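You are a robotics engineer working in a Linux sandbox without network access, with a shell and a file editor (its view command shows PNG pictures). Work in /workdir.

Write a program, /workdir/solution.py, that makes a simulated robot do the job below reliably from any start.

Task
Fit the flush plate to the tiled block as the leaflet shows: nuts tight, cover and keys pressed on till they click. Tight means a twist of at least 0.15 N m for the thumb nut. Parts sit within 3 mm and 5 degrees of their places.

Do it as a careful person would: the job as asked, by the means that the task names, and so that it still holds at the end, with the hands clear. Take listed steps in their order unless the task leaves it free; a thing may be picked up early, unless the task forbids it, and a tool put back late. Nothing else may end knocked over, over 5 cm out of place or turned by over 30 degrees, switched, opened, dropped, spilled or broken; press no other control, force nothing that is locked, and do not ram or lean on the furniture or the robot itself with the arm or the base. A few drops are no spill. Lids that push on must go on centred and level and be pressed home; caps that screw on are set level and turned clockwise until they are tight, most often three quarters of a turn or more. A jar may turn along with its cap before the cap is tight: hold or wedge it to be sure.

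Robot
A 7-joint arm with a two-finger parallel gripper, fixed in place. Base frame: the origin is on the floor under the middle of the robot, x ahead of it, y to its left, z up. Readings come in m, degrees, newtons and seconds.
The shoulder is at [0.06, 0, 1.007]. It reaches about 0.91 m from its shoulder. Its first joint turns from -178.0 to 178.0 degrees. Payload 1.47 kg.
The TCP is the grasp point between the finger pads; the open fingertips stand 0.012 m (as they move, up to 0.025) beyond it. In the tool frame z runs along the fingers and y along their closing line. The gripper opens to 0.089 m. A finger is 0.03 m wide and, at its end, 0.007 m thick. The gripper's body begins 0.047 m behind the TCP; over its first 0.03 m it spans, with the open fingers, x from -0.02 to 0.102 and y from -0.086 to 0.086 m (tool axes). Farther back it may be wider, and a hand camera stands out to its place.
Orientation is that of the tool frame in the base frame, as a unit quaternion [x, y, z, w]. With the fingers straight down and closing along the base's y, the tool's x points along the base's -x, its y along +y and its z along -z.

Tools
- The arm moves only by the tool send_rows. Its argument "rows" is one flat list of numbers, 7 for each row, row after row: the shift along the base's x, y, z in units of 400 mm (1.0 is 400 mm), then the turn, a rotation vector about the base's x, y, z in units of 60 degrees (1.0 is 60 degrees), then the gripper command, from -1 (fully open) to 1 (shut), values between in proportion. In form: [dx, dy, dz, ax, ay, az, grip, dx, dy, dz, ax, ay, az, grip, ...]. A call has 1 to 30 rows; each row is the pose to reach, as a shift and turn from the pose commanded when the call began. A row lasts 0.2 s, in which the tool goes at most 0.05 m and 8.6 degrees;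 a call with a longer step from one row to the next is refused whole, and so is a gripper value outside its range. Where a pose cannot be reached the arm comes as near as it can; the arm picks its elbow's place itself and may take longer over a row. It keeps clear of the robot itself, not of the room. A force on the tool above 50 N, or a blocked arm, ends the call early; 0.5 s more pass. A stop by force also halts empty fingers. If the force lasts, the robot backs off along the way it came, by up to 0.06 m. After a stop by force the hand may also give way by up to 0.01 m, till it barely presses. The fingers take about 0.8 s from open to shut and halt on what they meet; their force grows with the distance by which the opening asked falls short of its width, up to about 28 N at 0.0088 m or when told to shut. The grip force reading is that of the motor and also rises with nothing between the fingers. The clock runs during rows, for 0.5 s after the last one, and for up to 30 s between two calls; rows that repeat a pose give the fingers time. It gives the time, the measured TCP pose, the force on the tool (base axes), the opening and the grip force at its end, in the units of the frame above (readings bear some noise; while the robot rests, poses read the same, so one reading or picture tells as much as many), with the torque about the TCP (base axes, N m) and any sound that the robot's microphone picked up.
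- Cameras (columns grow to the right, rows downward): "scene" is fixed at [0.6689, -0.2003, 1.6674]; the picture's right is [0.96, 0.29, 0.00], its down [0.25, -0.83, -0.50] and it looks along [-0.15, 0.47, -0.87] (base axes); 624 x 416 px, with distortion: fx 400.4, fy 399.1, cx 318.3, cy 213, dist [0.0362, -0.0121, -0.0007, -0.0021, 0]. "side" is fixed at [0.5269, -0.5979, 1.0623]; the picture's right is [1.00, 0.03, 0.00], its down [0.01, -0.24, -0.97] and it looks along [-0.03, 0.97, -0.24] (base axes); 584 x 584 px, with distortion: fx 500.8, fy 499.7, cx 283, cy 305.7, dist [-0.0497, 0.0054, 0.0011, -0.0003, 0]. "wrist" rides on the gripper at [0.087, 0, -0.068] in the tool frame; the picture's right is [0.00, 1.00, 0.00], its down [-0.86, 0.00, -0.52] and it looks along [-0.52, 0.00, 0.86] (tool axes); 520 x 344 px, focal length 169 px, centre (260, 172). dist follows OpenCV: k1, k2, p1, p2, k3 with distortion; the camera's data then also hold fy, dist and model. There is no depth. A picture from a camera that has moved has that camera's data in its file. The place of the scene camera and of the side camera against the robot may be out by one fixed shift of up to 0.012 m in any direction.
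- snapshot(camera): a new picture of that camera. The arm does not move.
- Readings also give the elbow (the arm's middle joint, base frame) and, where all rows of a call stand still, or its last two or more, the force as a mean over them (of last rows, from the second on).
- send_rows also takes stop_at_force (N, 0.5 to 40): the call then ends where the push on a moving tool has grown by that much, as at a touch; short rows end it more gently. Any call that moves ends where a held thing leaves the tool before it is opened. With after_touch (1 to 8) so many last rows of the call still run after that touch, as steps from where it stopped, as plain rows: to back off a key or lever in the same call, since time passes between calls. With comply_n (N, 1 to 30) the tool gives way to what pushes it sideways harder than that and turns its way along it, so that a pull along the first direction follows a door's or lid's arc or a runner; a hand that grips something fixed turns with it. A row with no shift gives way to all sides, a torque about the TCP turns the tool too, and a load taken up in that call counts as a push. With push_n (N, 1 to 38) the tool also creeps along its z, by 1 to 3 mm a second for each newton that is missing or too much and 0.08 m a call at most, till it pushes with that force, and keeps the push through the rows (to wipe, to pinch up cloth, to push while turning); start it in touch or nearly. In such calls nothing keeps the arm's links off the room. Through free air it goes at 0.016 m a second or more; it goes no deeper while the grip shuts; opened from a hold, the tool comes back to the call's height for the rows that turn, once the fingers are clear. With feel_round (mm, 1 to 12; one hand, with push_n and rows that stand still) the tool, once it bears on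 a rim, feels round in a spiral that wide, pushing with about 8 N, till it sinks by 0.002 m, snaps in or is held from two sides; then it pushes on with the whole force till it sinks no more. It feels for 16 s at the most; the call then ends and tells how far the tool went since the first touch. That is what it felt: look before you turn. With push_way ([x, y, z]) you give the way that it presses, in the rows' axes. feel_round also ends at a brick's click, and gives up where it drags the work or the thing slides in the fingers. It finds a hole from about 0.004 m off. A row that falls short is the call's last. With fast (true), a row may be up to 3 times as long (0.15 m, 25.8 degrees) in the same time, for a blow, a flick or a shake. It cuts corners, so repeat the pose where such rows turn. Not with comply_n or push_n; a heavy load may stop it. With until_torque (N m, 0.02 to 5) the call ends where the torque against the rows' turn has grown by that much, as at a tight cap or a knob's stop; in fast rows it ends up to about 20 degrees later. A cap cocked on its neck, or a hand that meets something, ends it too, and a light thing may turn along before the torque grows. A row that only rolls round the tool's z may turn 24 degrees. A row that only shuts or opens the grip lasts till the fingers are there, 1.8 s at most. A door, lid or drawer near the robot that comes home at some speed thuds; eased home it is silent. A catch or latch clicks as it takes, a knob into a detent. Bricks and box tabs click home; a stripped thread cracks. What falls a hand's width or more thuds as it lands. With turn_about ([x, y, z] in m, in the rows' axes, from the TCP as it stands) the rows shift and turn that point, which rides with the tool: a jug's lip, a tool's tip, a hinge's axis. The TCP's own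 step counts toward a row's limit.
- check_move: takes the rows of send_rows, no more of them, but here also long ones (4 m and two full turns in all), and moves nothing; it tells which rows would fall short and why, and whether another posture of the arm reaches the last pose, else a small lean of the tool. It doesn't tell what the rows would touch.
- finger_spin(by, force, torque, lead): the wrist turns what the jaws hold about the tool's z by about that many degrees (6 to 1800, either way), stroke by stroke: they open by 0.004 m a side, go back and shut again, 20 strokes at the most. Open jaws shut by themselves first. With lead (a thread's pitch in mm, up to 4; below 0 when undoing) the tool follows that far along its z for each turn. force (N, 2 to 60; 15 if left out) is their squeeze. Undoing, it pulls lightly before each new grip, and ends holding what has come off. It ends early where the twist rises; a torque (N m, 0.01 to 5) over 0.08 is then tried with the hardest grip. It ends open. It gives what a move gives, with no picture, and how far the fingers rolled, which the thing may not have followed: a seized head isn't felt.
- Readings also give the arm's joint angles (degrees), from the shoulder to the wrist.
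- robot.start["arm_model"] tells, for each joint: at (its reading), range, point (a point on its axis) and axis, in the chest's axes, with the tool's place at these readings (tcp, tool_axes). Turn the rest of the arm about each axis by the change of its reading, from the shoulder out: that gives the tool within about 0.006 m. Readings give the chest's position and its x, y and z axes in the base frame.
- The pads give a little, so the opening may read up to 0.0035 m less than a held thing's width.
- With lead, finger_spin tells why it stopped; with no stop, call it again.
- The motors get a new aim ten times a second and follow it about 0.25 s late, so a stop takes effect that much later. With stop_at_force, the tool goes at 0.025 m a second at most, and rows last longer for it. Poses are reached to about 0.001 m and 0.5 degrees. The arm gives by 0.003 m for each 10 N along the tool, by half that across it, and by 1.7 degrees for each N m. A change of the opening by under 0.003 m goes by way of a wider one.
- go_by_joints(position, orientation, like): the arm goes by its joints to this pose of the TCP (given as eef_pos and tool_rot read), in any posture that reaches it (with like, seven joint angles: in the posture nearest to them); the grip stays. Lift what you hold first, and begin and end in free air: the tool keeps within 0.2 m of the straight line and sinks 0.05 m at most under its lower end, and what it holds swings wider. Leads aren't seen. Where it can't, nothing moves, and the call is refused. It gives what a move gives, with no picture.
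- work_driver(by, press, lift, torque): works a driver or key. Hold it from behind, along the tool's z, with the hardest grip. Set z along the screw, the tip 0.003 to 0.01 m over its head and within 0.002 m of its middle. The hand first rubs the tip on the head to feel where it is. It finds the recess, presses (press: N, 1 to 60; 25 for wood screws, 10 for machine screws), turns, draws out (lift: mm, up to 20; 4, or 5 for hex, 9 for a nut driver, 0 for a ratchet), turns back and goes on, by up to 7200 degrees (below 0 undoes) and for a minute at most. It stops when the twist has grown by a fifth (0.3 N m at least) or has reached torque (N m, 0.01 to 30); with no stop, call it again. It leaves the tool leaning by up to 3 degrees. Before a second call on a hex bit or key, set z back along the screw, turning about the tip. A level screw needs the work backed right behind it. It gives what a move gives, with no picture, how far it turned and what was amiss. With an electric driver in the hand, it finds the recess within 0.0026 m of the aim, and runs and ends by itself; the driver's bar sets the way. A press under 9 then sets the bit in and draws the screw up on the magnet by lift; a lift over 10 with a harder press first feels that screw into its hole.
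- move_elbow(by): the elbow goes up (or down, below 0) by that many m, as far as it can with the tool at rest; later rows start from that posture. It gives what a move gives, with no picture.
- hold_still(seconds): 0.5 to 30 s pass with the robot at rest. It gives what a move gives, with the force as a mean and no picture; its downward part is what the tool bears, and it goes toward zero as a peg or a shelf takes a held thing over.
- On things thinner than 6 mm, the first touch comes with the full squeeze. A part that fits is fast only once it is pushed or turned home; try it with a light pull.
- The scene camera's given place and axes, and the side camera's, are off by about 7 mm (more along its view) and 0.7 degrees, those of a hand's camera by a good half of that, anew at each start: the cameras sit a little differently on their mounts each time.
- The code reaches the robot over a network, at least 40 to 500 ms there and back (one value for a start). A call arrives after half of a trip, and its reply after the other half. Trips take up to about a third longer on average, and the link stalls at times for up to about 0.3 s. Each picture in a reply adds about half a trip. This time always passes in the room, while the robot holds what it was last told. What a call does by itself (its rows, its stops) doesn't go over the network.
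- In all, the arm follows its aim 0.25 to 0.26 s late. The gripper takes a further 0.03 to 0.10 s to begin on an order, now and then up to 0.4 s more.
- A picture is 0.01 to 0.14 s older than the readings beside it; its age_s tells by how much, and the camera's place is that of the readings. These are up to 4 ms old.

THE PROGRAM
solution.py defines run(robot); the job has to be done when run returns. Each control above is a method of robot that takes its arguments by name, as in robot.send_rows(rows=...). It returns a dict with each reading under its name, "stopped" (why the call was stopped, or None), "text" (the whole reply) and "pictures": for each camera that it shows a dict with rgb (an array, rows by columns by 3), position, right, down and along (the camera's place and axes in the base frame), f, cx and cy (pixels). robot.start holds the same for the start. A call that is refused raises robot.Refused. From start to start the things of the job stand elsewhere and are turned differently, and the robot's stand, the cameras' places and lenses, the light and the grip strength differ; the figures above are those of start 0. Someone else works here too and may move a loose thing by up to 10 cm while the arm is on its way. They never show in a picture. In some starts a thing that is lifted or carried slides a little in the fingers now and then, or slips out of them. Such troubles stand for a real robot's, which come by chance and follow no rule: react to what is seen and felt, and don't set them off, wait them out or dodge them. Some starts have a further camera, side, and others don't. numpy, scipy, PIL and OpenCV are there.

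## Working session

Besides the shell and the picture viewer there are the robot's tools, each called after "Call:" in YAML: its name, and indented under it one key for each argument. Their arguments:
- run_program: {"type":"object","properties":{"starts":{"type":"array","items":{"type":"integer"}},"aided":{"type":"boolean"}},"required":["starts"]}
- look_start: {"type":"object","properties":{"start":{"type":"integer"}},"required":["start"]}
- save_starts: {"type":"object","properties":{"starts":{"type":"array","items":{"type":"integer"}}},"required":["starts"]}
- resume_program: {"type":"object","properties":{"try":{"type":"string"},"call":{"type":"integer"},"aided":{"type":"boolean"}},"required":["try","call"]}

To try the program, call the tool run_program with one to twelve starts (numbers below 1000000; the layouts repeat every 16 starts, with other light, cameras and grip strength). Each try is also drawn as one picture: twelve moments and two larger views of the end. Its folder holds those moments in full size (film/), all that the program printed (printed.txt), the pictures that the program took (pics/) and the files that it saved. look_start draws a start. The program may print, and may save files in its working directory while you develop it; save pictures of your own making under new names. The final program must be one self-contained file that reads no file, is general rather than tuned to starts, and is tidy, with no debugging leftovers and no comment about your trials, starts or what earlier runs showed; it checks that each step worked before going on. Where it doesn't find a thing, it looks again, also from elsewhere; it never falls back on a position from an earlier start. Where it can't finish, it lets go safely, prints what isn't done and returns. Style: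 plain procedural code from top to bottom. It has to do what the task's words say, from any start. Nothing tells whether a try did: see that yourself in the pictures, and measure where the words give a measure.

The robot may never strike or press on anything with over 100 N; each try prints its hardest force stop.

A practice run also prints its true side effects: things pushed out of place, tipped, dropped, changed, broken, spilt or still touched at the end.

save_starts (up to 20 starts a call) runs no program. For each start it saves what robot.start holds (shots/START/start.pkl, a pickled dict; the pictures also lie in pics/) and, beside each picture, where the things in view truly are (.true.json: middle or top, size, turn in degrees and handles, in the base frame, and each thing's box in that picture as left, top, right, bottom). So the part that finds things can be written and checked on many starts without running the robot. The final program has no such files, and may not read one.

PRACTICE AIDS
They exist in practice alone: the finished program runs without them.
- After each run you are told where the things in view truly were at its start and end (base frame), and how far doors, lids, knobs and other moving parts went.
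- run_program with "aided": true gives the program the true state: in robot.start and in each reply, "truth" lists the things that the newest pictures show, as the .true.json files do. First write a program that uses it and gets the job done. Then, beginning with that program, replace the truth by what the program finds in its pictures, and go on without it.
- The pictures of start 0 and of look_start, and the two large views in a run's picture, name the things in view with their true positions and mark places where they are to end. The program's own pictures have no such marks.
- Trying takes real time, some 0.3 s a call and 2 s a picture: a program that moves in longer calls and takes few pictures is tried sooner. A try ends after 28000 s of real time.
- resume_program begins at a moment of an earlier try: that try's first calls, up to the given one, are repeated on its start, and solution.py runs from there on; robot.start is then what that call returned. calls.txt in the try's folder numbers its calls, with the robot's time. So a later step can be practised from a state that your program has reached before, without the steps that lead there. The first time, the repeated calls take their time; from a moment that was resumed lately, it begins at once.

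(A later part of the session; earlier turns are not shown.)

```bash
cd /workdir/dev; cat p3_vision.py p4_motion.py
```

```text
# ---------------------------------------------------------------- pictures

MOUNT = np.array([[0, -0.8559, -0.5171, 86.6], [1, 0, 0, 0], [0, -0.5171, 0.8559, -67.8], [0, 0, 0, 1.0]])


def finger_length(opening):
    """How far the fingertips stand beyond the TCP."""
    return np.sqrt(55.0 ** 2 - (opening / 2 - 9.0) ** 2) - 30.0


def make_view(picture, opening=None):
    """A picture with its camera's data; for the wrist camera, give the fingers' opening."""
    camera = np.eye(4)
    camera[:3] = np.c_[picture["right"], picture["down"], picture["along"], 1000 * np.array(picture["position"])]
    view = {"rgb": picture["rgb"].astype(np.float32), "camera": camera, "dist": picture.get("dist"),
            "focal": np.array([picture["f"], picture.get("fy", picture["f"])]),
            "centre": np.array([picture["cx"], picture["cy"]]) - 0.5,
            "free": np.ones(picture["rgb"].shape[:2], np.uint8)}
    if opening is not None:
        view["tool"] = camera @ inv(MOUNT)
        view["camera"] = view["tool"] @ state["mount"]
        mask_hand(view, opening)
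    view["free"] = cv2.erode(view["free"], np.ones((5, 5), np.uint8), borderValue=0)
    return view


def mask_hand(view, opening):
    tip = finger_length(opening)
    pieces = [[(x, side * (opening / 2 + y), tip - s) for x in (-15.5, 15.5) for y, s in profile]
              for side in (-1, 1)
              for profile in (((0, 0), (8, 0), (0, 40), (13, 40)), ((0, 40), (20, 40), (36, 58), (36, 70), (0, 70)))]
    pieces.append([(x, y, z) for x in (-30, 28) for y in (-90, 90) for z in (-43, -60)])
    margin = 0 if state["calibrated"] else 18
    for piece in pieces:
        hull = cv2.convexHull(project(view, apply(view["tool"], piece)).round().astype(np.int32))
        cv2.fillConvexPoly(view["free"], hull, 0)
        cv2.polylines(view["free"], [hull], True, 0, margin + 1)


def project(view, points):
    local = apply(inv(view["camera"]), points)
    ahead = local[..., 2:] > 5
    xy = np.clip(local[..., :2] / np.where(ahead, local[..., 2:], 1), -20, 20)
    if view["dist"] is not None:
        k1, k2, p1, p2, k3 = view["dist"]
        x, y = xy[..., 0], xy[..., 1]
        r2 = np.minimum(x * x + y * y, 1.5)
        gain = 1 + k1 * r2 + k2 * r2 ** 2 + k3 * r2 ** 3
        xy = np.stack([x * gain + 2 * p1 * x * y + p2 * (r2 + 2 * x * x),
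                       y * gain + p1 * (r2 + 2 * y * y) + 2 * p2 * x * y], -1)
    return np.where(ahead, view["centre"] + view["focal"] * xy, -1000.0)


def sample(image, pixels, how=cv2.INTER_CUBIC):
    """The image's values at an array of pixel positions; zero outside it."""
    grid = pixels.reshape(len(pixels), -1, 2).astype(np.float32)
    return cv2.remap(image, grid, None, how).reshape(pixels.shape[:-1] + image.shape[2:])


def visible(view, pixels):
    return sample(view["free"], pixels, cv2.INTER_NEAREST) > 0


def flatten(view, plane, reach, step):
    """The picture as seen from straight above a plane, with its points and what is visible."""
    xs, ys = (np.arange(-r, r + step / 2, step) for r in reach)
    points = np.stack(np.broadcast_arrays(xs[None], ys[:, None], 0.0), -1)
    pixels = project(view, apply(plane, points))
    return sample(view["rgb"], pixels), points, visible(view, pixels)


def correlate(image, kernel):
    return cv2.filter2D(np.ascontiguousarray(image, np.float32), -1, np.ascontiguousarray(kernel, np.float32),
                        borderType=cv2.BORDER_CONSTANT)


def best_poses(scores, plane, points, count, apart):
    """The highest scores that lie that far apart, with their poses; scores has a map for each angle."""
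    best, found = np.max(list(scores.values()), 0), []
    for _ in range(count):
        at = np.unravel_index(best.argmax(), best.shape)
        found.append((best[at], plane @ pose(*points[at], max(scores, key=lambda angle: scores[angle][at]))))
        best[np.linalg.norm(points - points[at], axis=2) < apart] = -1
    return found


def search_outline(view, outline, plane, reach, step, angles, count):
    """The poses in a plane where an outline best follows the picture's edges, with their scores."""
    flat, points, seen = flatten(view, plane, reach, step)
    flat = cv2.GaussianBlur(np.log(np.maximum(flat, 0) + 20), (0, 0), 1.0)
    slope = cv2.Sobel(flat, cv2.CV_32F, 1, 0) + 1j * cv2.Sobel(flat, cv2.CV_32F, 0, 1)
    field = (slope ** 2).mean(2)
    field = field / (abs(field) + 0.04) * cv2.erode(seen.astype(np.uint8), np.ones((5, 5), np.uint8))
    half = int(np.linalg.norm(outline[:, :2], axis=1).max() / step) + 2
    scores = {}
    for angle in angles:
        turn = np.exp(1j * np.radians(angle))
        at = (outline[:, 0] + 1j * outline[:, 1]) * turn / step
        kernel = np.zeros((2 * half + 1, 2 * half + 1), np.complex64)
        np.add.at(kernel, (half + at.imag.round().astype(int), half + at.real.round().astype(int)),
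                  -((outline[:, 3] + 1j * outline[:, 4]) * turn) ** 2 / len(outline))
        scores[angle] = correlate(field.real, kernel.real) + correlate(field.imag, kernel.imag)
    return best_poses(scores, plane, points, count, 12 + step)


def find_edges(view, T, outline, radius):
    """For each sample, the picture's edge within radius pixels: found?, where, and its normal."""
    pixels = project(view, apply(T, outline[:, :3]))
    along = unit(project(view, apply(T, outline[:, :3] + 0.1 * outline[:, 3:6])) - pixels)
    normal = np.c_[-along[:, 1], along[:, 0]]
    offsets = np.arange(-radius - 1.5, radius + 1.6, 0.25)
    grid = (pixels[:, None, None] + offsets[:, None, None] * normal[:, None, None]
            + np.array([-0.8, 0, 0.8])[:, None] * along[:, None, None])
    profile = cv2.GaussianBlur(sample(view["rgb"], grid).mean(2), (11, 1), 2.0)
    slope = 4 * np.gradient(profile, axis=1)
    strength = np.where(outline[:, 6:] == 0, np.linalg.norm(slope, axis=2) / 1.7, -outline[:, 6:] * slope.mean(2))
    peaks = np.zeros(strength.shape, bool)
    peaks[:, 5:-5] = (strength[:, 5:-5] >= strength[:, 4:-6]) & (strength[:, 5:-5] >= strength[:, 6:-4])
    best = (peaks * strength / (1 + 0.5 * (offsets / radius) ** 2)).argmax(1).clip(1, len(offsets) - 2)
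    rows = np.arange(len(outline))
    before, at, after = (strength[rows, best + k] for k in (-1, 0, 1))
    shift = offsets[best] + 0.125 * (before - after) / np.minimum(before - 2 * at + after, -1e-6)
    seen = visible(view, pixels)
    return seen, seen & peaks[rows, best] & (at > 2.5), pixels + shift[:, None] * normal, normal


def fit_outline(views, outline, start, slack, radii=(4, 2.5, 1.5, 1.5), axes=None, mount=0):
    """Fits a pose to the edges in the views; gives it and the share of the outline that matches.

    slack tells how far the pose may be from start along and about the given axes. With mount,
    the wrist camera's seat on the hand is fitted too. outline may depend on the view and pose.
    """
    axes = start if axes is None else axes
    spread = np.r_[slack, 0.3, [5 * mount] * 3, [0.5 * mount] * 3]
    free = np.flatnonzero(spread)
    x = np.zeros(13)
    seat = state["mount"]

    def place(x):
        if mount:
            for view in views:
                view["camera"] = view["tool"] @ seat @ nudge(x[7:])
        return axes @ nudge(x) @ inv(axes) @ start

    def misfit(x):
        T = place(x)
        return np.concatenate([((project(view, apply(T, edge[:, :3])) - pixels) * normal).sum(1) + x[6] * edge[:, 6]
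                               for view, edge, pixels, normal in matches])

    for radius in radii:
        T, matches, shown, total = place(x), [], 0, 0
        for view in views:
            edge = outline(view, T) if callable(outline) else outline
            if len(edge):
                seen, ok, pixels, normal = find_edges(view, T, edge, radius)
                matches.append((view, edge[ok], pixels[ok], normal[ok]))
                shown, total = shown + seen.sum(), total + len(edge)
        if sum(len(match[1]) for match in matches) < 8:
            return start, 0.0
        error = misfit(x)
        slope = np.stack([(misfit(x + 0.01 * np.eye(13)[i]) - error) / 0.01 for i in free], 1)
        step = np.zeros(len(free))
        for scale in np.geomspace(radius, max(0.3, radius / 5), 6):
            weight = 1 / (1 + ((error + slope @ step) / scale) ** 2) / (2 * scale) ** 2
            step = -np.linalg.solve(slope.T * weight @ slope + np.diag(spread[free] ** -2.0),
                                    slope.T * weight @ error + x[free] / spread[free] ** 2)
        x[free] += step
    if mount:
        state["mount"] = seat @ nudge(x[7:])
    return place(x), (abs(misfit(x)) < 0.7).sum() / max(shown, 0.35 * total)


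def silhouette(view, T, solids, sign):
    """The outline of convex solids as this view shows them."""
    hulls, samples = [], []
    for points in solids:
        pixels = project(view, apply(T, points)).astype(np.float32)
        order = cv2.convexHull(pixels, clockwise=True, returnPoints=False).ravel()
        hulls.append(pixels[order])
        for a, b in zip(points[order], np.roll(points[order], -1, 0)):
            count = max(1, int(np.linalg.norm(b - a) / 2))
            samples += [(*(a + (b - a) * (k + 0.5) / count), *unit(b - a), sign, len(hulls)) for k in range(count)]
    samples = np.array(samples)
    bare = [all(cv2.pointPolygonTest(hull, tuple(pixel), True) < -0.5 for i, hull in enumerate(hulls, 1) if i != own)
            for pixel, own in zip(project(view, apply(T, samples[:, :3])).tolist(), samples[:, 7])]
    return samples[bare, :7]


def tinted(view, kind):
    """For a coloured thing, the view with only that colour left bright."""
    if kind not in TINTS:
        return view
    rgb = view["rgb"] * (state["grey"].mean() / state["grey"]).astype(np.float32)
    tint = rgb @ np.float32(TINTS[kind]) / (rgb.sum(2) + 20)
    return dict(view, rgb=np.dstack([np.clip(tint, 0, 70)] * 3))


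def in_sight(eye, points, kind):
    """Which points of a thing of this kind are not hidden from the eye by a larger thing."""
    larger = [(state["block"], "block")] + [(T, other) for other in LARGE if other != kind for T in poses_of(other)]
    clear = np.ones(len(points), bool)
    for T, other in larger:
        start, end = apply(inv(T), points), apply(inv(T), eye)
        for x0, x1, y0, y1, _, top in BOXES[other]:
            x, y, _ = (start + (end - start) * (top - start[:, 2:]) / (end[2] - start[:, 2:])).T
            clear &= ~((start[:, 2] < top - 2) & (x0 < x) & (x < x1) & (y0 < y) & (y < y1))
    return clear


def fit_thing(views, kind, start, slack, radii=(4, 2.5, 1.5, 1.5), axes=None):
    def outline(view, T, sign=0):
        edge = OUTLINES[kind]
        if kind == "nut":
            edge = np.vstack([silhouette(view, T, NUT, -1), ring(0, 0, 0, 3.2, 0)])
        if kind.endswith("rod"):
            edge = silhouette(view, T, ROD, sign)
        return edge[in_sight(view["camera"][:3, 3], apply(T, edge[:, :3]), kind)]

    if kind.endswith("rod"):
        start, _ = fit_outline([tinted(view, kind) for view in views], functools.partial(outline, sign=1),
                               start, slack, radii[:-1], axes)
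        radii = (1.5, 1.5)
    return fit_outline(views, outline, start, slack, radii, axes)


def colour_at(view, T, points):
    """The median colour at those of the points that are in sight."""
    pixels = project(view, apply(T, points))
    seen = visible(view, pixels)
    return np.median(sample(view["rgb"], pixels)[seen], 0) + 1 if seen.any() else np.full(3, np.nan)


# ---------------------------------------------------------------- moving the arm

SHOULDER = np.array([60.0, 0.0, 1007.0])
FULL_OPENING = 89.0


def listen(reply):
    """Keeps track of the snaps and pops of the parts that click on."""
    state["sounds"] += re.findall("snap|click|pop|crack", str(reply.get("heard")))


def note(reply, asked=None):
    """Keeps the readings of a reply, and an estimate of the pose that the arm is told to hold."""
    tool = np.eye(4)
    tool[:3, :3] = Rotation.from_quat(reply["tool_rot"]).as_matrix()
    tool[:3, 3] = 1000 * np.array(reply["eef_pos"]) + np.mean(state["offsets"], 0)
    force = np.array(reply.get("mean force", reply["force"]), float)
    aim = tool.copy()
    if np.linalg.norm(force) > 3:
        aim[:3, 3] -= 0.15 * (force + tool[:3, 2] * (force @ tool[:3, 2]))
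    if asked is not None and gap(asked, aim)[0] < 2 and gap(asked, aim)[1] < 0.6:
        aim = shifted(asked, *(0.4 * (aim[:3, 3] - asked[:3, 3])))
    listen(reply)
    state.update(reply=reply, tool=tool, aim=aim, force=force, opening=1000 * reply["width"])
    return reply


def rows_for(path):
    grip = float(np.clip(1 - 2 * state["grip"] / FULL_OPENING, -1, 1))
    aim = state["aim"]
    return [float(value) for T in path
            for value in (*(T[:3, 3] - aim[:3, 3]) / 400,
                          *Rotation.from_matrix(T[:3, :3] @ aim[:3, :3].T).as_rotvec(degrees=True) / 60, grip)]


def send(path, **options):
    return note(state["robot"].send_rows(rows=rows_for(path), **options), path[-1])


def azimuth(position):
    return heading(np.asarray(position)[:2] - SHOULDER[:2])


def path_through(waypoints, stride=45.0, turn=8.0, start=None):
    """Small steps through the waypoints. The camera never swings past the side facing the robot."""
    path, here = [], state["aim"] if start is None else start
    for there in waypoints:
        a, b = hand_angles(here), hand_angles(there)
        outward = azimuth(here[:3, 3]), azimuth(there[:3, 3])
        direct = wrap(b[0] - a[0])
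        around = wrap(b[0] - outward[1]) - wrap(a[0] - outward[0]) + wrap(outward[1] - outward[0])
        change = np.array([direct if abs(direct) < 20 else around, b[1] - a[1], b[2] - a[2]])
        angle = np.hypot(abs(change[0]) + abs(change[2]), change[1])
        count = max(1, int(np.ceil(max(gap(here, there)[0] / stride, angle / turn))))
        for t in np.arange(1, count + 1) / count:
            path.append(hand(here[:3, 3] + t * (there[:3, 3] - here[:3, 3]), *(a + t * change)))
        here = there
    return path


def go(*waypoints, within=12.0, stride=45.0):
    """Moves through free air to the last waypoint, and corrects till the tool is that close to it."""
    path = path_through(waypoints, stride)
    for first in range(0, len(path), 30):
        rows = path[first:first + 30]
        reply = send(rows)
        distance, angle = gap(state["tool"], rows[-1])
        if reply["stopped"] or distance > 15 or angle > 4:
            raise Trouble("the arm did not get where it was sent (%s)" % (reply["stopped"] or "out of reach"))
    for _ in range(4):
        if gap(state["tool"], path[-1])[0] > within:
            send([shifted(path[-1], *(state["aim"][:3, 3] - state["tool"][:3, 3]))])


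def feel_to(T, force, **options):
    """Moves in short steps toward T; tells whether a touch of that force ended the move."""
    return bool(send(path_through([T], 4.0)[:30], stop_at_force=force, **options)["stopped"])


def set_opening(opening):
    state["grip"] = opening
    send([state["aim"]])


def snapshot():
    """A wrist picture. Its camera data also tell the steady offset of the readings from it."""
    reply = state["robot"].snapshot(camera="wrist")
    listen(reply)
    view = make_view(reply["pictures"]["wrist"], state["opening"])
    state["offsets"].append(view["tool"][:3, 3] - 1000 * np.array(state["reply"]["eef_pos"]))
    return view


def camera_on(target, distance, yaw, pitch):
    """The tool pose at which the wrist camera looks at target from that distance."""
    T = hand((0, 0, 0), yaw, pitch)
    return shifted(T, *(np.asarray(target)[:3] - apply(T @ MOUNT, (0, 0, distance))))


def arm_at(joints):
    """The tool's pose at these joint angles, with a point on each joint's axis and the axis."""
    model = state["arm"]
    T, points, axes = state["chest"], [], []
    for angle, at, point, axis in zip(joints, model["at"], 1000 * np.array(model["point"]), np.array(model["axis"])):
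        points.append(apply(T, point))
        axes.append(T[:3, :3] @ axis)
        turn = np.eye(4)
        turn[:3, :3] = cv2.Rodrigues(np.radians(angle - at) * axis)[0]
        turn[:3, 3] = point - turn[:3, :3] @ point
        T = T @ turn
    tool = np.eye(4)
    tool[:3] = np.c_[np.array(model["tool_axes"]).T, 1000 * np.array(model["tcp"])]
    return T @ tool, np.array(points), np.array(axes)


def solve_joints(T, joints):
    """Joint angles near the given ones that reach T with the third joint kept, or None."""
    moving = [0, 1, 3, 4, 5, 6]
    for _ in range(20):
        tool, points, axes = arm_at(joints)
        error = np.r_[(T[:3, 3] - tool[:3, 3]) / 300, cv2.Rodrigues(T[:3, :3] @ tool[:3, :3].T)[0].ravel()]
        if np.linalg.norm(error) < 0.004:
            return joints
        slope = np.c_[np.cross(axes, tool[:3, 3] - points) / 300, axes][moving].T
        step = np.degrees(np.linalg.solve(slope.T @ slope + 1e-3 * np.eye(6), slope.T @ error))
        joints[moving] += step * min(1, 25 / abs(step).max())
    return None


def posture_for(T):
    """Joint angles with the elbow up and the wrist unwound that reach T with room to spare, or None."""
    outward = azimuth(T[:3, 3])
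    low, high = np.array(state["arm"]["range"]).T
    for bend in (50.0, -40.0):
        joints = solve_joints(T, np.array([outward, 25, 0, 110, 0, bend, -wrap(hand_angles(T)[0] - outward)]))
        if joints is not None and (joints > low + 15).all() and (joints < high - 15).all() and abs(joints[4]) < 80:
            wrist = arm_at(joints)[1][5]
            if 190 < np.linalg.norm(wrist - SHOULDER) < 642 and wrist[2] > TABLE_HEIGHT + 85:
                return joints
    return None


def pose_over(target, distance):
    """A pose within reach from which the wrist camera looks down on target."""
    for pitch, outward in itertools.product((31, 15, 0, 45, -15), (0, -60, 60, -120)):
        T = camera_on(target, distance, azimuth(target), pitch)
        T = shifted(T, *(outward * unit(target[:2] - SHOULDER[:2])), target[2] + distance - (T @ MOUNT)[2, 3])
        if posture_for(T) is not None:
            return T
    raise Trouble("a place is out of the camera's reach")


def go_by_joints(T, like):
    """Goes to T in a posture like the given one; by rows, with the elbow raised, if that is refused."""
    position = (T[:3, 3] - np.mean(state["offsets"], 0)) / 1000
    try:
        reply = note(state["robot"].go_by_joints(position=position.tolist(), like=[float(angle) for angle in like],
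                                                 orientation=Rotation.from_matrix(T[:3, :3]).as_quat().tolist()), T)
    except state["robot"].Refused:
        trace("BY ROWS")
        if abs(like[2] - state["reply"]["joint angles"][2]) > 20:
            note(state["robot"].move_elbow(by=0.2))
        return go(T, within=1.5)
    if reply["stopped"]:
        raise Trouble("the arm was stopped (%s)" % reply["stopped"])


def go_upright(T):
    """Goes by the joints to a pose high over the table, in the posture with the elbow up."""
    like = posture_for(T)
    go_by_joints(T, state["reply"]["joint angles"] if like is None else like)


def go_exactly(T):
    """A last short move through free air, which the joints make more exactly than rows do."""
    if gap(state["tool"], T)[1] > 5:
        go(T)
    for _ in range(2):
        go_by_joints(T, state["reply"]["joint angles"])
        miss = (state["tool"] - T)[:3, 3]
        if np.linalg.norm(miss[:2]) < 0.4:
            break
        T = shifted(T, *(-0.7 * miss[:2]))


def push(force, seconds=1.0, **options):
    """Presses straight down with that force."""
    send([state["aim"]] * round(5 * seconds), push_n=force, push_way=[0, 0, -1], **options)
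```

```bash
cd /workdir/dev; cat p5_find.py p6_parts.py
```

```text
# ---------------------------------------------------------------- finding the block and the parts

def block_candidates(view, plane, reach, step):
    top = OUTLINES["block"][OUTLINES["block"][:, 2] == 0]
    return search_outline(view, top, plane, reach, step, range(0, 180, 3), 3)


def confirm_block(guess):
    """Looks down on a likely place of the block; gives its pose and the view if it is there."""
    go_upright(pose_over(guess[:3, 3], 270))
    view = snapshot()
    for _, T in block_candidates(view, pose(*guess[:3, 3]), (260, 260), 2.5):
        for turned in (T, T @ pose(yaw=180)):
            T, quality = fit_outline([view], OUTLINES["block"], turned, (8, 8, 8, 0, 0, 3), (5, 3, 2, 1.5))
            red, blue = (colour_at(view, T, ring(x, -85, 0, 2, 0)[:, :3]) for x in (-26, 26))
            if quality > 0.45 and red[0] / red[2] > 1.8 * blue[0] / blue[2]:
                return T, view
    return None


def find_block():
    """Tries the places that the first pictures suggest, then looks all round the robot."""
    plane = pose(350, 0, TABLE_HEIGHT + BLOCK_HEIGHT)
    views = [make_view(picture, state["opening"] if name == "wrist" else None)
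             for name, picture in state["robot"].start["pictures"].items()]
    for direction in (None, 0, 50, -50, 100, -100):
        if direction is not None:
            go_upright(pose_over(apply(pose(*SHOULDER, direction), (500, 0, -250)), 400))
            views = [snapshot()]
        guesses = sorted((found for view in views for found in block_candidates(view, plane, (700, 900), 4)),
                         key=lambda found: -found[0])
        for _, guess in [g for g in guesses if 250 < np.linalg.norm(g[1][:2, 3] - SHOULDER[:2]) < 760][:2]:
            found = confirm_block(guess)
            if found:
                return found
    raise Trouble("the tiled block was not found")


def measure_block():
    """Finds the block, and from several views of it the wrist camera's true seat on the hand."""
    block, first = find_block()
    outward = azimuth(block[:3, 3])
    views = [first]
    for x, distance, yaw, pitch in ((-70, 160, 0, 18), (70, 160, 0, 18), (0, 160, -75, 0), (0, 170, 0, -12), (0, 160, 75, 0)):
        go(camera_on(apply(block, (x, -10, 0)), distance, outward + yaw, pitch))
        views.append(snapshot())
    block, quality = fit_outline(views, OUTLINES["block"], block, (8, 8, 8, 0, 0, 3), (10, 8, 6, 4, 3, 2, 1.5, 1.5), mount=1)
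    if quality < 0.55:
        raise Trouble("the views of the block do not agree")
    grey = np.mean([colour_at(view, block, rectangle(-110, 110, -68, 75, 0, 0, 10)[:, :3]) for view in views], 0)
    state.update(block=block, calibrated=True, table=block[2, 3] - BLOCK_HEIGHT, grey=grey)
    return quality


def poses_of(kind):
    return [thing["pose"] for thing in state["things"] if thing["kind"] == kind and thing["pose"] is not None]


def floor_at(position, kind):
    """The height of what a thing of this kind lies on at this place."""
    larger = list(HEIGHTS)[:min(list(HEIGHTS).index(kind), 5)]
    supports = [(state["block"], "block")][:len(larger)] + [(T, other) for other in larger for T in poses_of(other)]
    tops = [state["table"]]
    for T, other in supports:
        x, y, _ = apply(inv(T), position)
        tops += [T[2, 3] + top for x0, x1, y0, y1, _, top in BOXES[other]
                 if x0 < x < x1 and y0 < y < y1 and min(x1 - x0, y1 - y0) > 21]
    return max(tops)


def looks_like(view, kind, T):
    """Whether the colours at this pose are those of that kind of thing."""
    def colour(points):
        return colour_at(view, T, points[:, :3]) / state["grey"]

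    if kind.endswith("rod"):
        inside = np.vstack([ring(0, 0, 0, 2, 0, 6), line((0, 9, 0), (0, 30, 0), 0)])[:, :3]
        around = rectangle(-14, 14, -14, 42, 0, 0)[:, :3]
        view = tinted(view, kind)
        return colour_at(view, T, inside)[0] > 35 and colour_at(view, T, around)[0] < 15
    if kind == "nut":
        top, around = colour(ring(0, 0, 0, 7.5, 0)), colour(ring(0, 0, -5, 21, 0))
        return top.max() < 1.35 * top.min() and top.mean() < 1.6 and abs(around - top).max() > 0.12
    if kind == "rocker" or kind.endswith("key"):
        y = -10.5 if kind == "rocker" else 0
        body, dot = colour(line((0, 14, 0), (0, 28, 0), 0)), colour(ring(0, y, 0, 2, 0))
        return body.max() < 1.35 * body.min() and body.mean() > 1.1 and dot.mean() < 0.9 * body.mean()
    if kind == "holder":
        top = colour(rectangle(-12, 12, -6, 6, 0, 0))
        return top[0] > 1.12 * top[2]
    return True


def search_kind(view, kind, plane, reach, turn, count):
    """Searches for a kind of thing within reach of a plane's origin and up to that turn either way."""
    size = np.linalg.norm(OUTLINES[kind][:, :2], axis=1).max()
    step = max(1.5, reach / 140, size / 45)
    angles = np.arange(-turn, turn, min(10, 150 * step / size))
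    return search_outline(view, OUTLINES[kind], plane, (reach + size,) * 2, step, angles, count)


def spot(view, kind, middle, reach, floor):
    """Things of this kind that lie flat within reach of middle in the view, each with its merit."""
    found, eye = [], view["camera"][:3, 3]
    for score, T in search_kind(tinted(view, kind), kind, pose(*middle[:2], floor + HEIGHTS[kind]), reach, SYMMETRY[kind] / 2, 4):
        if score < 0.4:
            break
        T[:3, 3] += (T[:3, 3] - eye) * (floor_at(T[:3, 3], kind) + HEIGHTS[kind] - T[2, 3]) / (T[2, 3] - eye[2])
        fits = [fit_thing([view], kind, start, (4, 4, 0.3, 0, 0, 0 if kind == "nut" else 6), axes=pose(*T[:3, 3]))
                for start in ([T, T @ pose(yaw=180)] if kind in ("cover", "rocker") else [T])]
        T, quality = max(fits, key=lambda fit: fit[1])
        if score + quality > 1.3 and looks_like(view, kind, T):
            found.append(((score + quality) / 2, T))
    return found


def resting(kind, T, boxes):
    """The pose in which a thing comes to rest on the boxes if it is let down at the level pose T."""
    under = np.vstack([box_points((x0 + 2, x1 - 2, y0 + 2, y1 - 2, z0, z0), 5) for x0, x1, y0, y1, z0, _ in BOXES[kind]])
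    frames, low, high = boxes
    foot = np.einsum("bij,nj->nbi", frames[:, :3, :2], apply(T, under)[:, :2]) + frames[:, :3, 3]
    ends = (np.array([low, high])[:, None] - foot) / (frames[:, :3, 2] + 1e-9)
    bottom, top = ends.min(0).max(2), ends.max(0).min(2)
    needed = np.where(bottom < top, top, 0).max(1) - under[:, 2]
    z, *slopes = linprog([1, 0, 0], -np.c_[np.ones(len(under)), under[:, :2]], -needed, bounds=[(0, None)] + [(-0.6, 0.6)] * 2).x
    return pose(*T[:2, 3], z, heading(T[:, 0]), *(np.degrees(np.arctan(slopes)) * (-1, 1)))


def spot_fallen(views, thing, middle):
    """Like spot, for a thing that may have come down on others, and may lie aslant."""
    kind, boxes, view = thing["kind"], obstacles(thing), tinted(views[0], thing["kind"])
    spacing, guesses, levels = 25 if kind in LARGE else 15, [], set()
    for x, y, yaw in itertools.product(range(-100, 101, spacing), range(-100, 101, spacing), range(0, SYMMETRY[kind], 30)):
        T = resting(kind, pose(middle[0] + x, middle[1] + y, 0, yaw), boxes)
        if T[2, 3] < state["table"] + 100:
            if lean(T) < 5:
                levels.add(6 * round(T[2, 3] / 6))
            else:
                guesses += search_kind(view, kind, T, spacing / 2 + 5, min(16, SYMMETRY[kind] / 2), 1)
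    for level in levels:
        guesses += search_kind(view, kind, pose(*middle[:2], level), 130, SYMMETRY[kind] / 2, 2)
    found = []
    for score, T in sorted(guesses, key=lambda guess: -guess[0])[:24]:
        T, quality = fit_thing(views, kind, T, (4, 4, 6, 6, 0 if kind.endswith("rod") else 6, 4), (6, 4, 3, 2, 1.5, 1.5))
        trace("fallen?", T, score, quality)
        if quality > 0.6 and looks_like(views[0], kind, T):
            found.append((quality, T))
    return found


def spot_boards(views):
    """The places where green felt fills a board's outline, each with its merit."""
    plane = state["block"] @ pose(z=BOARD_HEIGHT - BLOCK_HEIGHT)
    flats, points, seen = map(np.array, zip(*[flatten(tinted(view, "board"), plane, (640, 360), 4) for view in views]))
    green = ((flats[..., 0] > 35) & seen).sum(0) / np.maximum(seen.sum(0), 1)
    offsets = 4 * (np.arange(-56, 57) + 1j * np.arange(-56, 57)[:, None])
    scores = {}
    for angle in range(0, 180, 2):
        local = offsets * np.exp(-1j * np.radians(angle))
        outside = np.maximum(abs(local.real) - 128, abs(local.imag) - 135.5)
        scores[angle] = correlate(green, (outside < 0) - 3.0 * (abs(outside - 13) < 11)) / (outside < 0).sum()
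    fits = [fit_thing(views, "board", shifted(T, z=HEIGHTS["board"] - BOARD_HEIGHT), (3, 3, 0.1, 0, 0, 2))
            for score, T in best_poses(scores, plane, points[0], 2, 220) if score > 0.3]
    return [(quality, T) for T, quality in fits if quality > 0.4]


def assign(things, found):
    """Gives each of the things one of the poses found, the best first, that no twin of it has."""
    for thing in things:
        thing["pose"] = None
    for thing in things:
        taken = poses_of(thing["kind"])
        free = [one for one in found if all(gap(one[1], T)[0] > 14 for T in taken)]
        if free:
            thing["pose"] = max(free, key=lambda one: one[0])[1]


def look_down(place, height):
    """A picture from that height over the table, with the hand empty."""
    T = pose_over(np.r_[place[:2], state["table"]], height)
    state["grip"] = FULL_OPENING
    if gap(state["aim"], T)[0] > 15:
        travel(T)
    return snapshot()


def spot_all(views, middles):
    """Finds all loose things in the views, the larger first. Boards and holder are then settled."""
    for kind in HEIGHTS:
        things = [thing for thing in state["things"] if thing["kind"] == kind and not thing["settled"]]
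        if things:
            assign(things, spot_boards(views) if kind == "board" else
                   [one for view, middle in zip(views, middles) for one in spot(view, kind, middle, 280, state["table"] + 3)])
        for thing in things:
            thing["settled"] = kind not in SEATS and thing["pose"] is not None


def survey():
    """Looks down on the table from place to place till all that is loose is found."""
    views, middles = [], []
    for places in SURVEYS:
        for x, y in places:
            middles.append(apply(state["block"], (x, y, -BLOCK_HEIGHT)))
            views.append(look_down(middles[-1], 280))
        spot_all(views, middles)
        if all(thing["pose"] is not None for thing in state["things"]):
            return


def find_near(thing):
    """Looks down on where the thing should be and follows it if it is off; gives the view, or None."""
    kind = thing["kind"]
    for _ in range(3):
        before = thing["pose"]
        if before is None:
            return None
        middle = before[:3, 3]
        view = look_down(middle, 225)
        found = spot(view, kind, middle, 130, floor_at(middle, kind))
        T, quality = fit_thing([view], kind, before, (1, 1, 0.3, 0.3, 0.3, 1), (2, 1.5, 1.5))
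        if quality > 0.65 and looks_like(view, kind, T):
            found.append((quality + 0.1, T))
        assign([thing], [(merit - gap(T, before)[0] / 400, T) for merit, T in found])
        trace("locate", kind, thing["pose"], len(found), quality)
        if thing["pose"] is not None and gap(thing["pose"], before)[0] < 40:
            return view
    return None


def find_fallen(thing, place):
    """Looks at a place from above and aslant for the thing, however it lies; gives a view, or None."""
    views = [look_down(place, 270)]
    T = camera_on(np.r_[place[:2], state["table"] + 25], 260, azimuth(place) + 50, 0)
    if posture_for(T) is not None:
        travel(T)
    views.append(snapshot())
    assign([thing], spot_fallen(views, thing, place))
    trace("fallen", thing["pose"]); truth(thing["kind"])
    return find_near(thing)


def locate(thing):
    """Finds the thing: where it should be, else along the way that it was carried, else anywhere."""
    places = [T[:3, 3] for T in (thing["pose"],) if T is not None] + thing.pop("way", [])
    view = find_near(thing)
    for place in places:
        view = view or find_fallen(thing, place)
    if view is None:
        survey()
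        view = find_near(thing) or find_fallen(thing, state["block"][:3, 3])
    if view is None:
        raise Trouble("the %s was not found" % thing["kind"])
    return view


def share_in_sight(T, thing):
    """How much of the thing's outline the wrist camera can see with the tool at T."""
    points = apply(thing["pose"], OUTLINES[thing["kind"]][:, :3])
    return in_sight((T @ MOUNT)[:3, 3], points, thing["kind"]).mean()


def look_across(thing):
    """A slanting picture of a rod from its side, which tells its height and its slope."""
    middle = apply(thing["pose"], (0, 10, 0))
    options = []
    for yaw, pitch in itertools.product(range(-120, 121, 15), (0, 12)):
        T = camera_on(middle, 185, azimuth(middle) + yaw, pitch)
        if posture_for(T) is not None:
            across = np.linalg.norm(np.cross(T[:3, 1], thing["pose"][:3, 0]))
            options.append((share_in_sight(T, thing) ** 2 * (0.5 + across) - abs(yaw) / 500 - pitch / 60, T))
    if options:
        travel(max(options, key=lambda option: option[0])[1])
    return snapshot()


def recheck_block():
    """Measures the block again and, if it has moved, moves the fitted parts' poses with it."""
    before = state["block"]
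    T, quality = fit_thing([look_down(before[:3, 3], 300)], "block", before, (5, 5, 0.1, 0, 0, 3), (6, 4, 3, 2, 1.5, 1.5))
    trace("block again", T, quality)
    if quality < 0.5:
        T = find_block()[0]
    distance, angle = gap(T, before)
    if distance > 1.5 or angle > 1:
        state["block"] = pose(*T[:2, 3], before[2, 3], heading(T[:, 0]))
        for thing in state["things"]:
            if thing["settled"] and thing["kind"] in SEATS:
                thing["pose"] = state["block"] @ inv(before) @ thing["pose"]
```

```bash
cd /workdir/dev; cat p7_plan.py
```

```text
# ---------------------------------------------------------------- planning a grip

def box_points(box, spacing):
    counts = [int(np.ceil((high - low) / spacing)) + 1 for low, high in zip(box[::2], box[1::2])]
    grid = np.stack(np.meshgrid(*[np.linspace(*ends) for ends in zip(box[::2], box[1::2], counts)]), -1).reshape(-1, 3)
    return grid[((grid == box[::2]) | (grid == box[1::2])).any(1)]


@functools.cache
def hand_points(opening):
    """Points on the fingers, the gripper's body, the camera and the wrist, in the tool's frame."""
    tip = finger_length(opening)
    profile = ((0, 7), (5, 7.7), (10, 8.3), (16, 9), (23, 10), (31, 11), (39, 12), (46, 19), (53, 26), (60, 33))
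    fingers = [(x, side * (opening / 2 + y), tip - s) for side in (-1, 1) for x in range(-15, 16, 5)
               for s, outer in profile for y in (0, outer)]
    span = opening / 2 + 42
    boxes = [(-25, 27, -span, span, -77, -45), (-38, 38, -55, 55, -150, -70), (-57, 0, -35, 35, -123, -83),
             (27, 76, -50, 50, -100, -58), (76, 112, -50, 50, -110, -74), (-48, 48, -48, 48, -300, -150)]
    return np.vstack([fingers] + [box_points(box, 25) for box in boxes])


def obstacles(but=None):
    """All known boxes in the room: their frames' inverses, their low and their high corners."""
    block = state["block"]
    placed = [(block, box) for box in BOXES["block"] + [(-900, 900, -400, 500, -90, -BLOCK_HEIGHT)]]
    placed.append((block @ pose(0, 165, -BLOCK_HEIGHT, roll=-20), (-230, 250, 0, 200, -50, 285)))
    placed += [(thing["pose"], box) for thing in state["things"] if thing is not but and thing["pose"] is not None
               for box in BOXES[thing["kind"]]]
    corners = np.array([box for _, box in placed], float)
    return np.array([inv(T) for T, _ in placed]), corners[:, ::2], corners[:, 1::2]


def clearance(points, boxes):
    """The least distance of the points from the boxes. Room above a box counts four times."""
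    frames, low, high = boxes
    local = np.einsum("bij,nj->nbi", frames[:, :3, :3], points[points[:, 2] < state["table"] + 290], optimize=True)
    outside = np.maximum(low - frames[:, :3, 3] - local, local + frames[:, :3, 3] - high)
    outside *= np.where(abs(frames[:, :3, 2]) > 0.9, 4, 1)
    return (np.linalg.norm(np.maximum(outside, 0), axis=2) + np.minimum(outside.max(2), 0)).min(initial=99)


def grip_at(x, y, z, low, yaw, pitch, width, cost=0.0):
    """A grip in the part's frame: the pads centre on (x, y, z), and reach down to the height low."""
    p, depth = np.radians(abs(pitch)), z - low
    back = depth * np.tan(p)
    ahead = min(depth / max(np.tan(p), 1e-6), 30 / np.cos(p) - back)
    side = 1 if pitch >= 0 else -1
    corner = apply(pose(x, y, low, yaw), (-side * (ahead - back) / 2, 0, 0))
    T = hand((0, 0, 0), yaw, pitch)
    return {"pose": shifted(T, *(corner - apply(T, (-15 * side, 0, finger_length(width))))), "width": width,
            "cost": cost + abs(pitch) / 8}


@functools.cache
def grips_for(kind, final):
    """The ways to hold a part: those that can fit it if final, else all that can move it."""
    slight = (0, 10, -10, 18, -18)
    pitches = slight if final else slight + (28, -28, 40)
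    if kind == "rocker":
        return [grip_at(0, y, z, low, yaw, pitch, 16, abs(y + 9) / 10 + z / 1.5 + 3.4) for yaw in (90, -90) for pitch in pitches
                for y in ((-9, -13) if final else (-9, -18, -2)) for z, low in ((-5, -13), (-1, -6))]
    if kind == "guide plate":
        return [grip_at(0, 0, 8, 1.6, yaw, pitch, 10) for yaw in (90, -90) for pitch in slight]
    if kind == "frame":
        return [grip_at(0, y, 8, 1.6, yaw, pitch, 12) for y in (-49, 49) for yaw in (0, 180) for pitch in slight]
    if kind == "cover":
        return [grip_at(3.1, 0, -4, -9, yaw, pitch, 11.8) for yaw in (90, -90) for pitch in slight]
    if kind == "nut":
        ways = [(0, 0, -9)] if final else [(0, 0, -9), (9, 0, -9), (-9, 0, -9), (0, 0, -4.5), (0, 18, -9), (4, 18, -9), (0, 28, -9),
                                           (0, 40, -9), (0, -18, -9), (0, 18, -5), (0, 35, -5)]
        return [grip_at(*apply(pose(yaw=yaw), (aside, 0, low / 3)), low, yaw, pitch, 24, abs(aside) / 9 + low / 2 + 4.5)
                for yaw in range(0, 360, 15) for aside, pitch, low in ways]
    if kind.endswith("key"):
        across = 51 if kind == "large key" else 37
        return [grip_at(0, 0, -2, low, yaw, pitch, 64 if yaw % 180 == 0 else across, low / 6 + 2)
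                for yaw in (0, 90, 180, -90) for pitch in ((0,) if final else pitches) for low in ((-6,) if final else (-12, -6))]
    if final:
        lying = [grip_at(0, -5 if pitch > -20 else 0, 0, -5.5, -90, pitch, 14, abs(pitch + 18) / 4) for pitch in (-12, -18, -24, -30)]
        standing = [grip_at(0, 0, 3, -3, yaw, 0, 14) for yaw in range(0, 360, 45)]
        return lying + [dict(grip, pose=pose(roll=90) @ grip["pose"]) for grip in standing]
    by_sides = [grip_at(0, y, 0, low, yaw, pitch, 14 if y < 20 else 6, (y >= 20) + abs(low + 5.5))
                for yaw in (90, -90) for pitch in pitches for y in (0, -12, 12, 23, 33, 42) for low in (-5.5, -3)]
    by_ends = [grip_at(*apply(pose(yaw=yaw + skew), (aside, 0, 5)), 3, yaw + skew, 0, 14 + abs(skew) / 6, 8 + abs(aside) / 5 + abs(skew) / 3)
               for yaw in (0, 180) for skew in (0, 12, -12, 24, -24) for aside in (0, 6, -6, 10, -10)]
    return by_sides + [dict(grip, pose=pose(pitch=turn) @ grip["pose"], cost=grip["cost"] + abs(turn) / 8)
                       for grip in by_ends for turn in (0, 18, -18)]


def posture_cost(T, width, gaps, boxes):
    """How awkward it is to have the hand at T, and the best of these gaps between pad and part."""
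    turned = abs(wrap(hand_angles(T)[0] - azimuth(T[:3, 3])))
    costs = [(np.inf, 0)]
    for spare in gaps if turned < 160 else ():
        room = clearance(apply(T, hand_points(width + 2 * spare)), boxes)
        if room < 1:
            break
        costs.append((12 / min(room, 6) + 6 / spare + (turned / 90) ** 2, spare))
    return min(costs)


def plan_move(thing, start, goals, final):
    """The best grip with which the thing can be brought from start to one of the goals, or None."""
    boxes, options = obstacles(thing), []
    for grip in grips_for(thing["kind"], final):
        cost, spare = posture_cost(start @ grip["pose"], grip["width"], (2.5, 4, 6), boxes)
        if cost < np.inf and posture_for(start @ grip["pose"]) is not None:
            for goal, extra in goals:
                there, _ = posture_cost(goal @ grip["pose"], grip["width"], (2,), boxes)
                options.append(dict(grip, goal=goal, spare=spare, final=final, cost=grip["cost"] + cost + there + extra))
    for option in sorted(options, key=lambda option: option["cost"]):
        if option["cost"] < np.inf and posture_for(option["goal"] @ option["pose"]) is not None:
            return option
    return None


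def free_spots(thing):
    """Free places on the boards where the thing can be set down, the roomiest first."""
    spots = []
    for board in poses_of("board"):
        for x, y in itertools.product(range(-90, 91, 20), range(-100, 101, 20)):
            place = apply(board, (x, y, 0))
            reach = np.linalg.norm(place[:2] - SHOULDER[:2])
            if 330 < reach < 640:
                room = min(free_radius(place, thing), 90)
                spots.append((abs(reach - 470) / 15 + np.linalg.norm(place - state["block"][:3, 3]) / 40 - room, place))
    return [place for _, place in sorted(spots, key=lambda spot: spot[0])]


def free_radius(place, but):
    """How far it is from a place to the nearest thing that stands up from the boards."""
    others = [(state["block"], "block")] + [(thing["pose"], thing["kind"]) for thing in state["things"]
                                            if thing is not but and thing["pose"] is not None and thing["kind"] != "board"]
    return min(np.linalg.norm(np.maximum(0, np.maximum(box[:4:2] - local, local - box[1:4:2])))
               for T, kind in others for local in [apply(inv(T), place)[:2]] for box in np.array(BOXES[kind]))


def stops_at(place, kind):
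    """The ways in which a thing can lie at a place on a board."""
    height = state["table"] + BOARD_HEIGHT + HEIGHTS[kind]
    return [pose(*place[:2], height, azimuth(place) + yaw) for yaw in range(0, 360, 45)]


def plan_staging(thing, goals):
    """A move to a free spot from which the thing can then be taken to one of the goals."""
    for place in free_spots(thing)[:40:8]:
        onward = [(stop, plan_move(thing, stop, goals, True)) for stop in stops_at(place, thing["kind"])]
        plan = plan_move(thing, thing["pose"], [(stop, move["cost"]) for stop, move in onward if move], False)
        if plan:
            return plan
    raise Trouble("there is no way to grip the %s" % thing["kind"])


def lowest(T):
    """The height of the lowest point of the hand, and of what it holds, with the tool at T."""
    points = hand_points(round(state["opening"]))
    if state["held"]:
        thing, seat = state["held"]
        points = np.vstack([points] + [apply(seat, box_points(box, 300)) for box in BOXES[thing["kind"]]])
    return apply(T, points)[:, 2].min()


def strained():
    """Whether the elbow or the wrist has strayed far from its middle."""
    joints = state["reply"]["joint angles"]
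    return abs(joints[2]) > 35 or abs(joints[4]) > 55 or abs(joints[6]) > 150


def safe_level():
    """A height that is clear of everything on the table."""
    tops = [apply(thing["pose"], box_points(box, 300))[:, 2].max()
            for thing in state["things"] if thing["settled"] for box in BOXES[thing["kind"]]]
    return 16 + max([state["block"][2, 3] + 13] + tops)


def pass_over(T, within=12.0):
    """Goes up to the safe level, across, and down to T."""
    here, level = state["aim"], safe_level()
    up = shifted(here, z=max(0, level - lowest(here)))
    over = shifted(T, z=max(0, level - lowest(T)))
    across = [shifted(step, z=max(0, level - lowest(step))) for step in path_through([over], start=up)]
    go(*[up][:int(gap(up, here)[0] > 1)], *across, *[T][:int(gap(over, T)[0] > 1)], within=within)


def unwind():
    """Lifts the empty hand and brings the arm back into its easiest posture."""
    here, level = state["aim"], safe_level()
    go(shifted(here, z=max(1, level + 60 - lowest(here))))
    outward = unit(here[:2, 3] - SHOULDER[:2])
    reach = np.clip(np.linalg.norm(here[:2, 3] - SHOULDER[:2]), 380, 580)
    go_upright(hand((*SHOULDER[:2] + reach * outward, level + 100), heading(outward)))


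def travel(T, within=12.0):
    """Goes to T over the things on the table. The hand tips onto its side only on the spot."""
    if np.linalg.norm(T[:2, 3] - state["aim"][:2, 3]) < 8 and gap(state["aim"], T)[1] < 10:
        return go(T, within=within)
    tipped = [P for P in (state["aim"], T) if hand_angles(P)[1] > 50]
    if len(tipped) == 1:
        pass_over(hand(tipped[0][:3, 3] + (0, 0, 30), hand_angles(tipped[0])[0]))
    if strained() and not state["held"]:
        unwind()
    pass_over(T, within)
```

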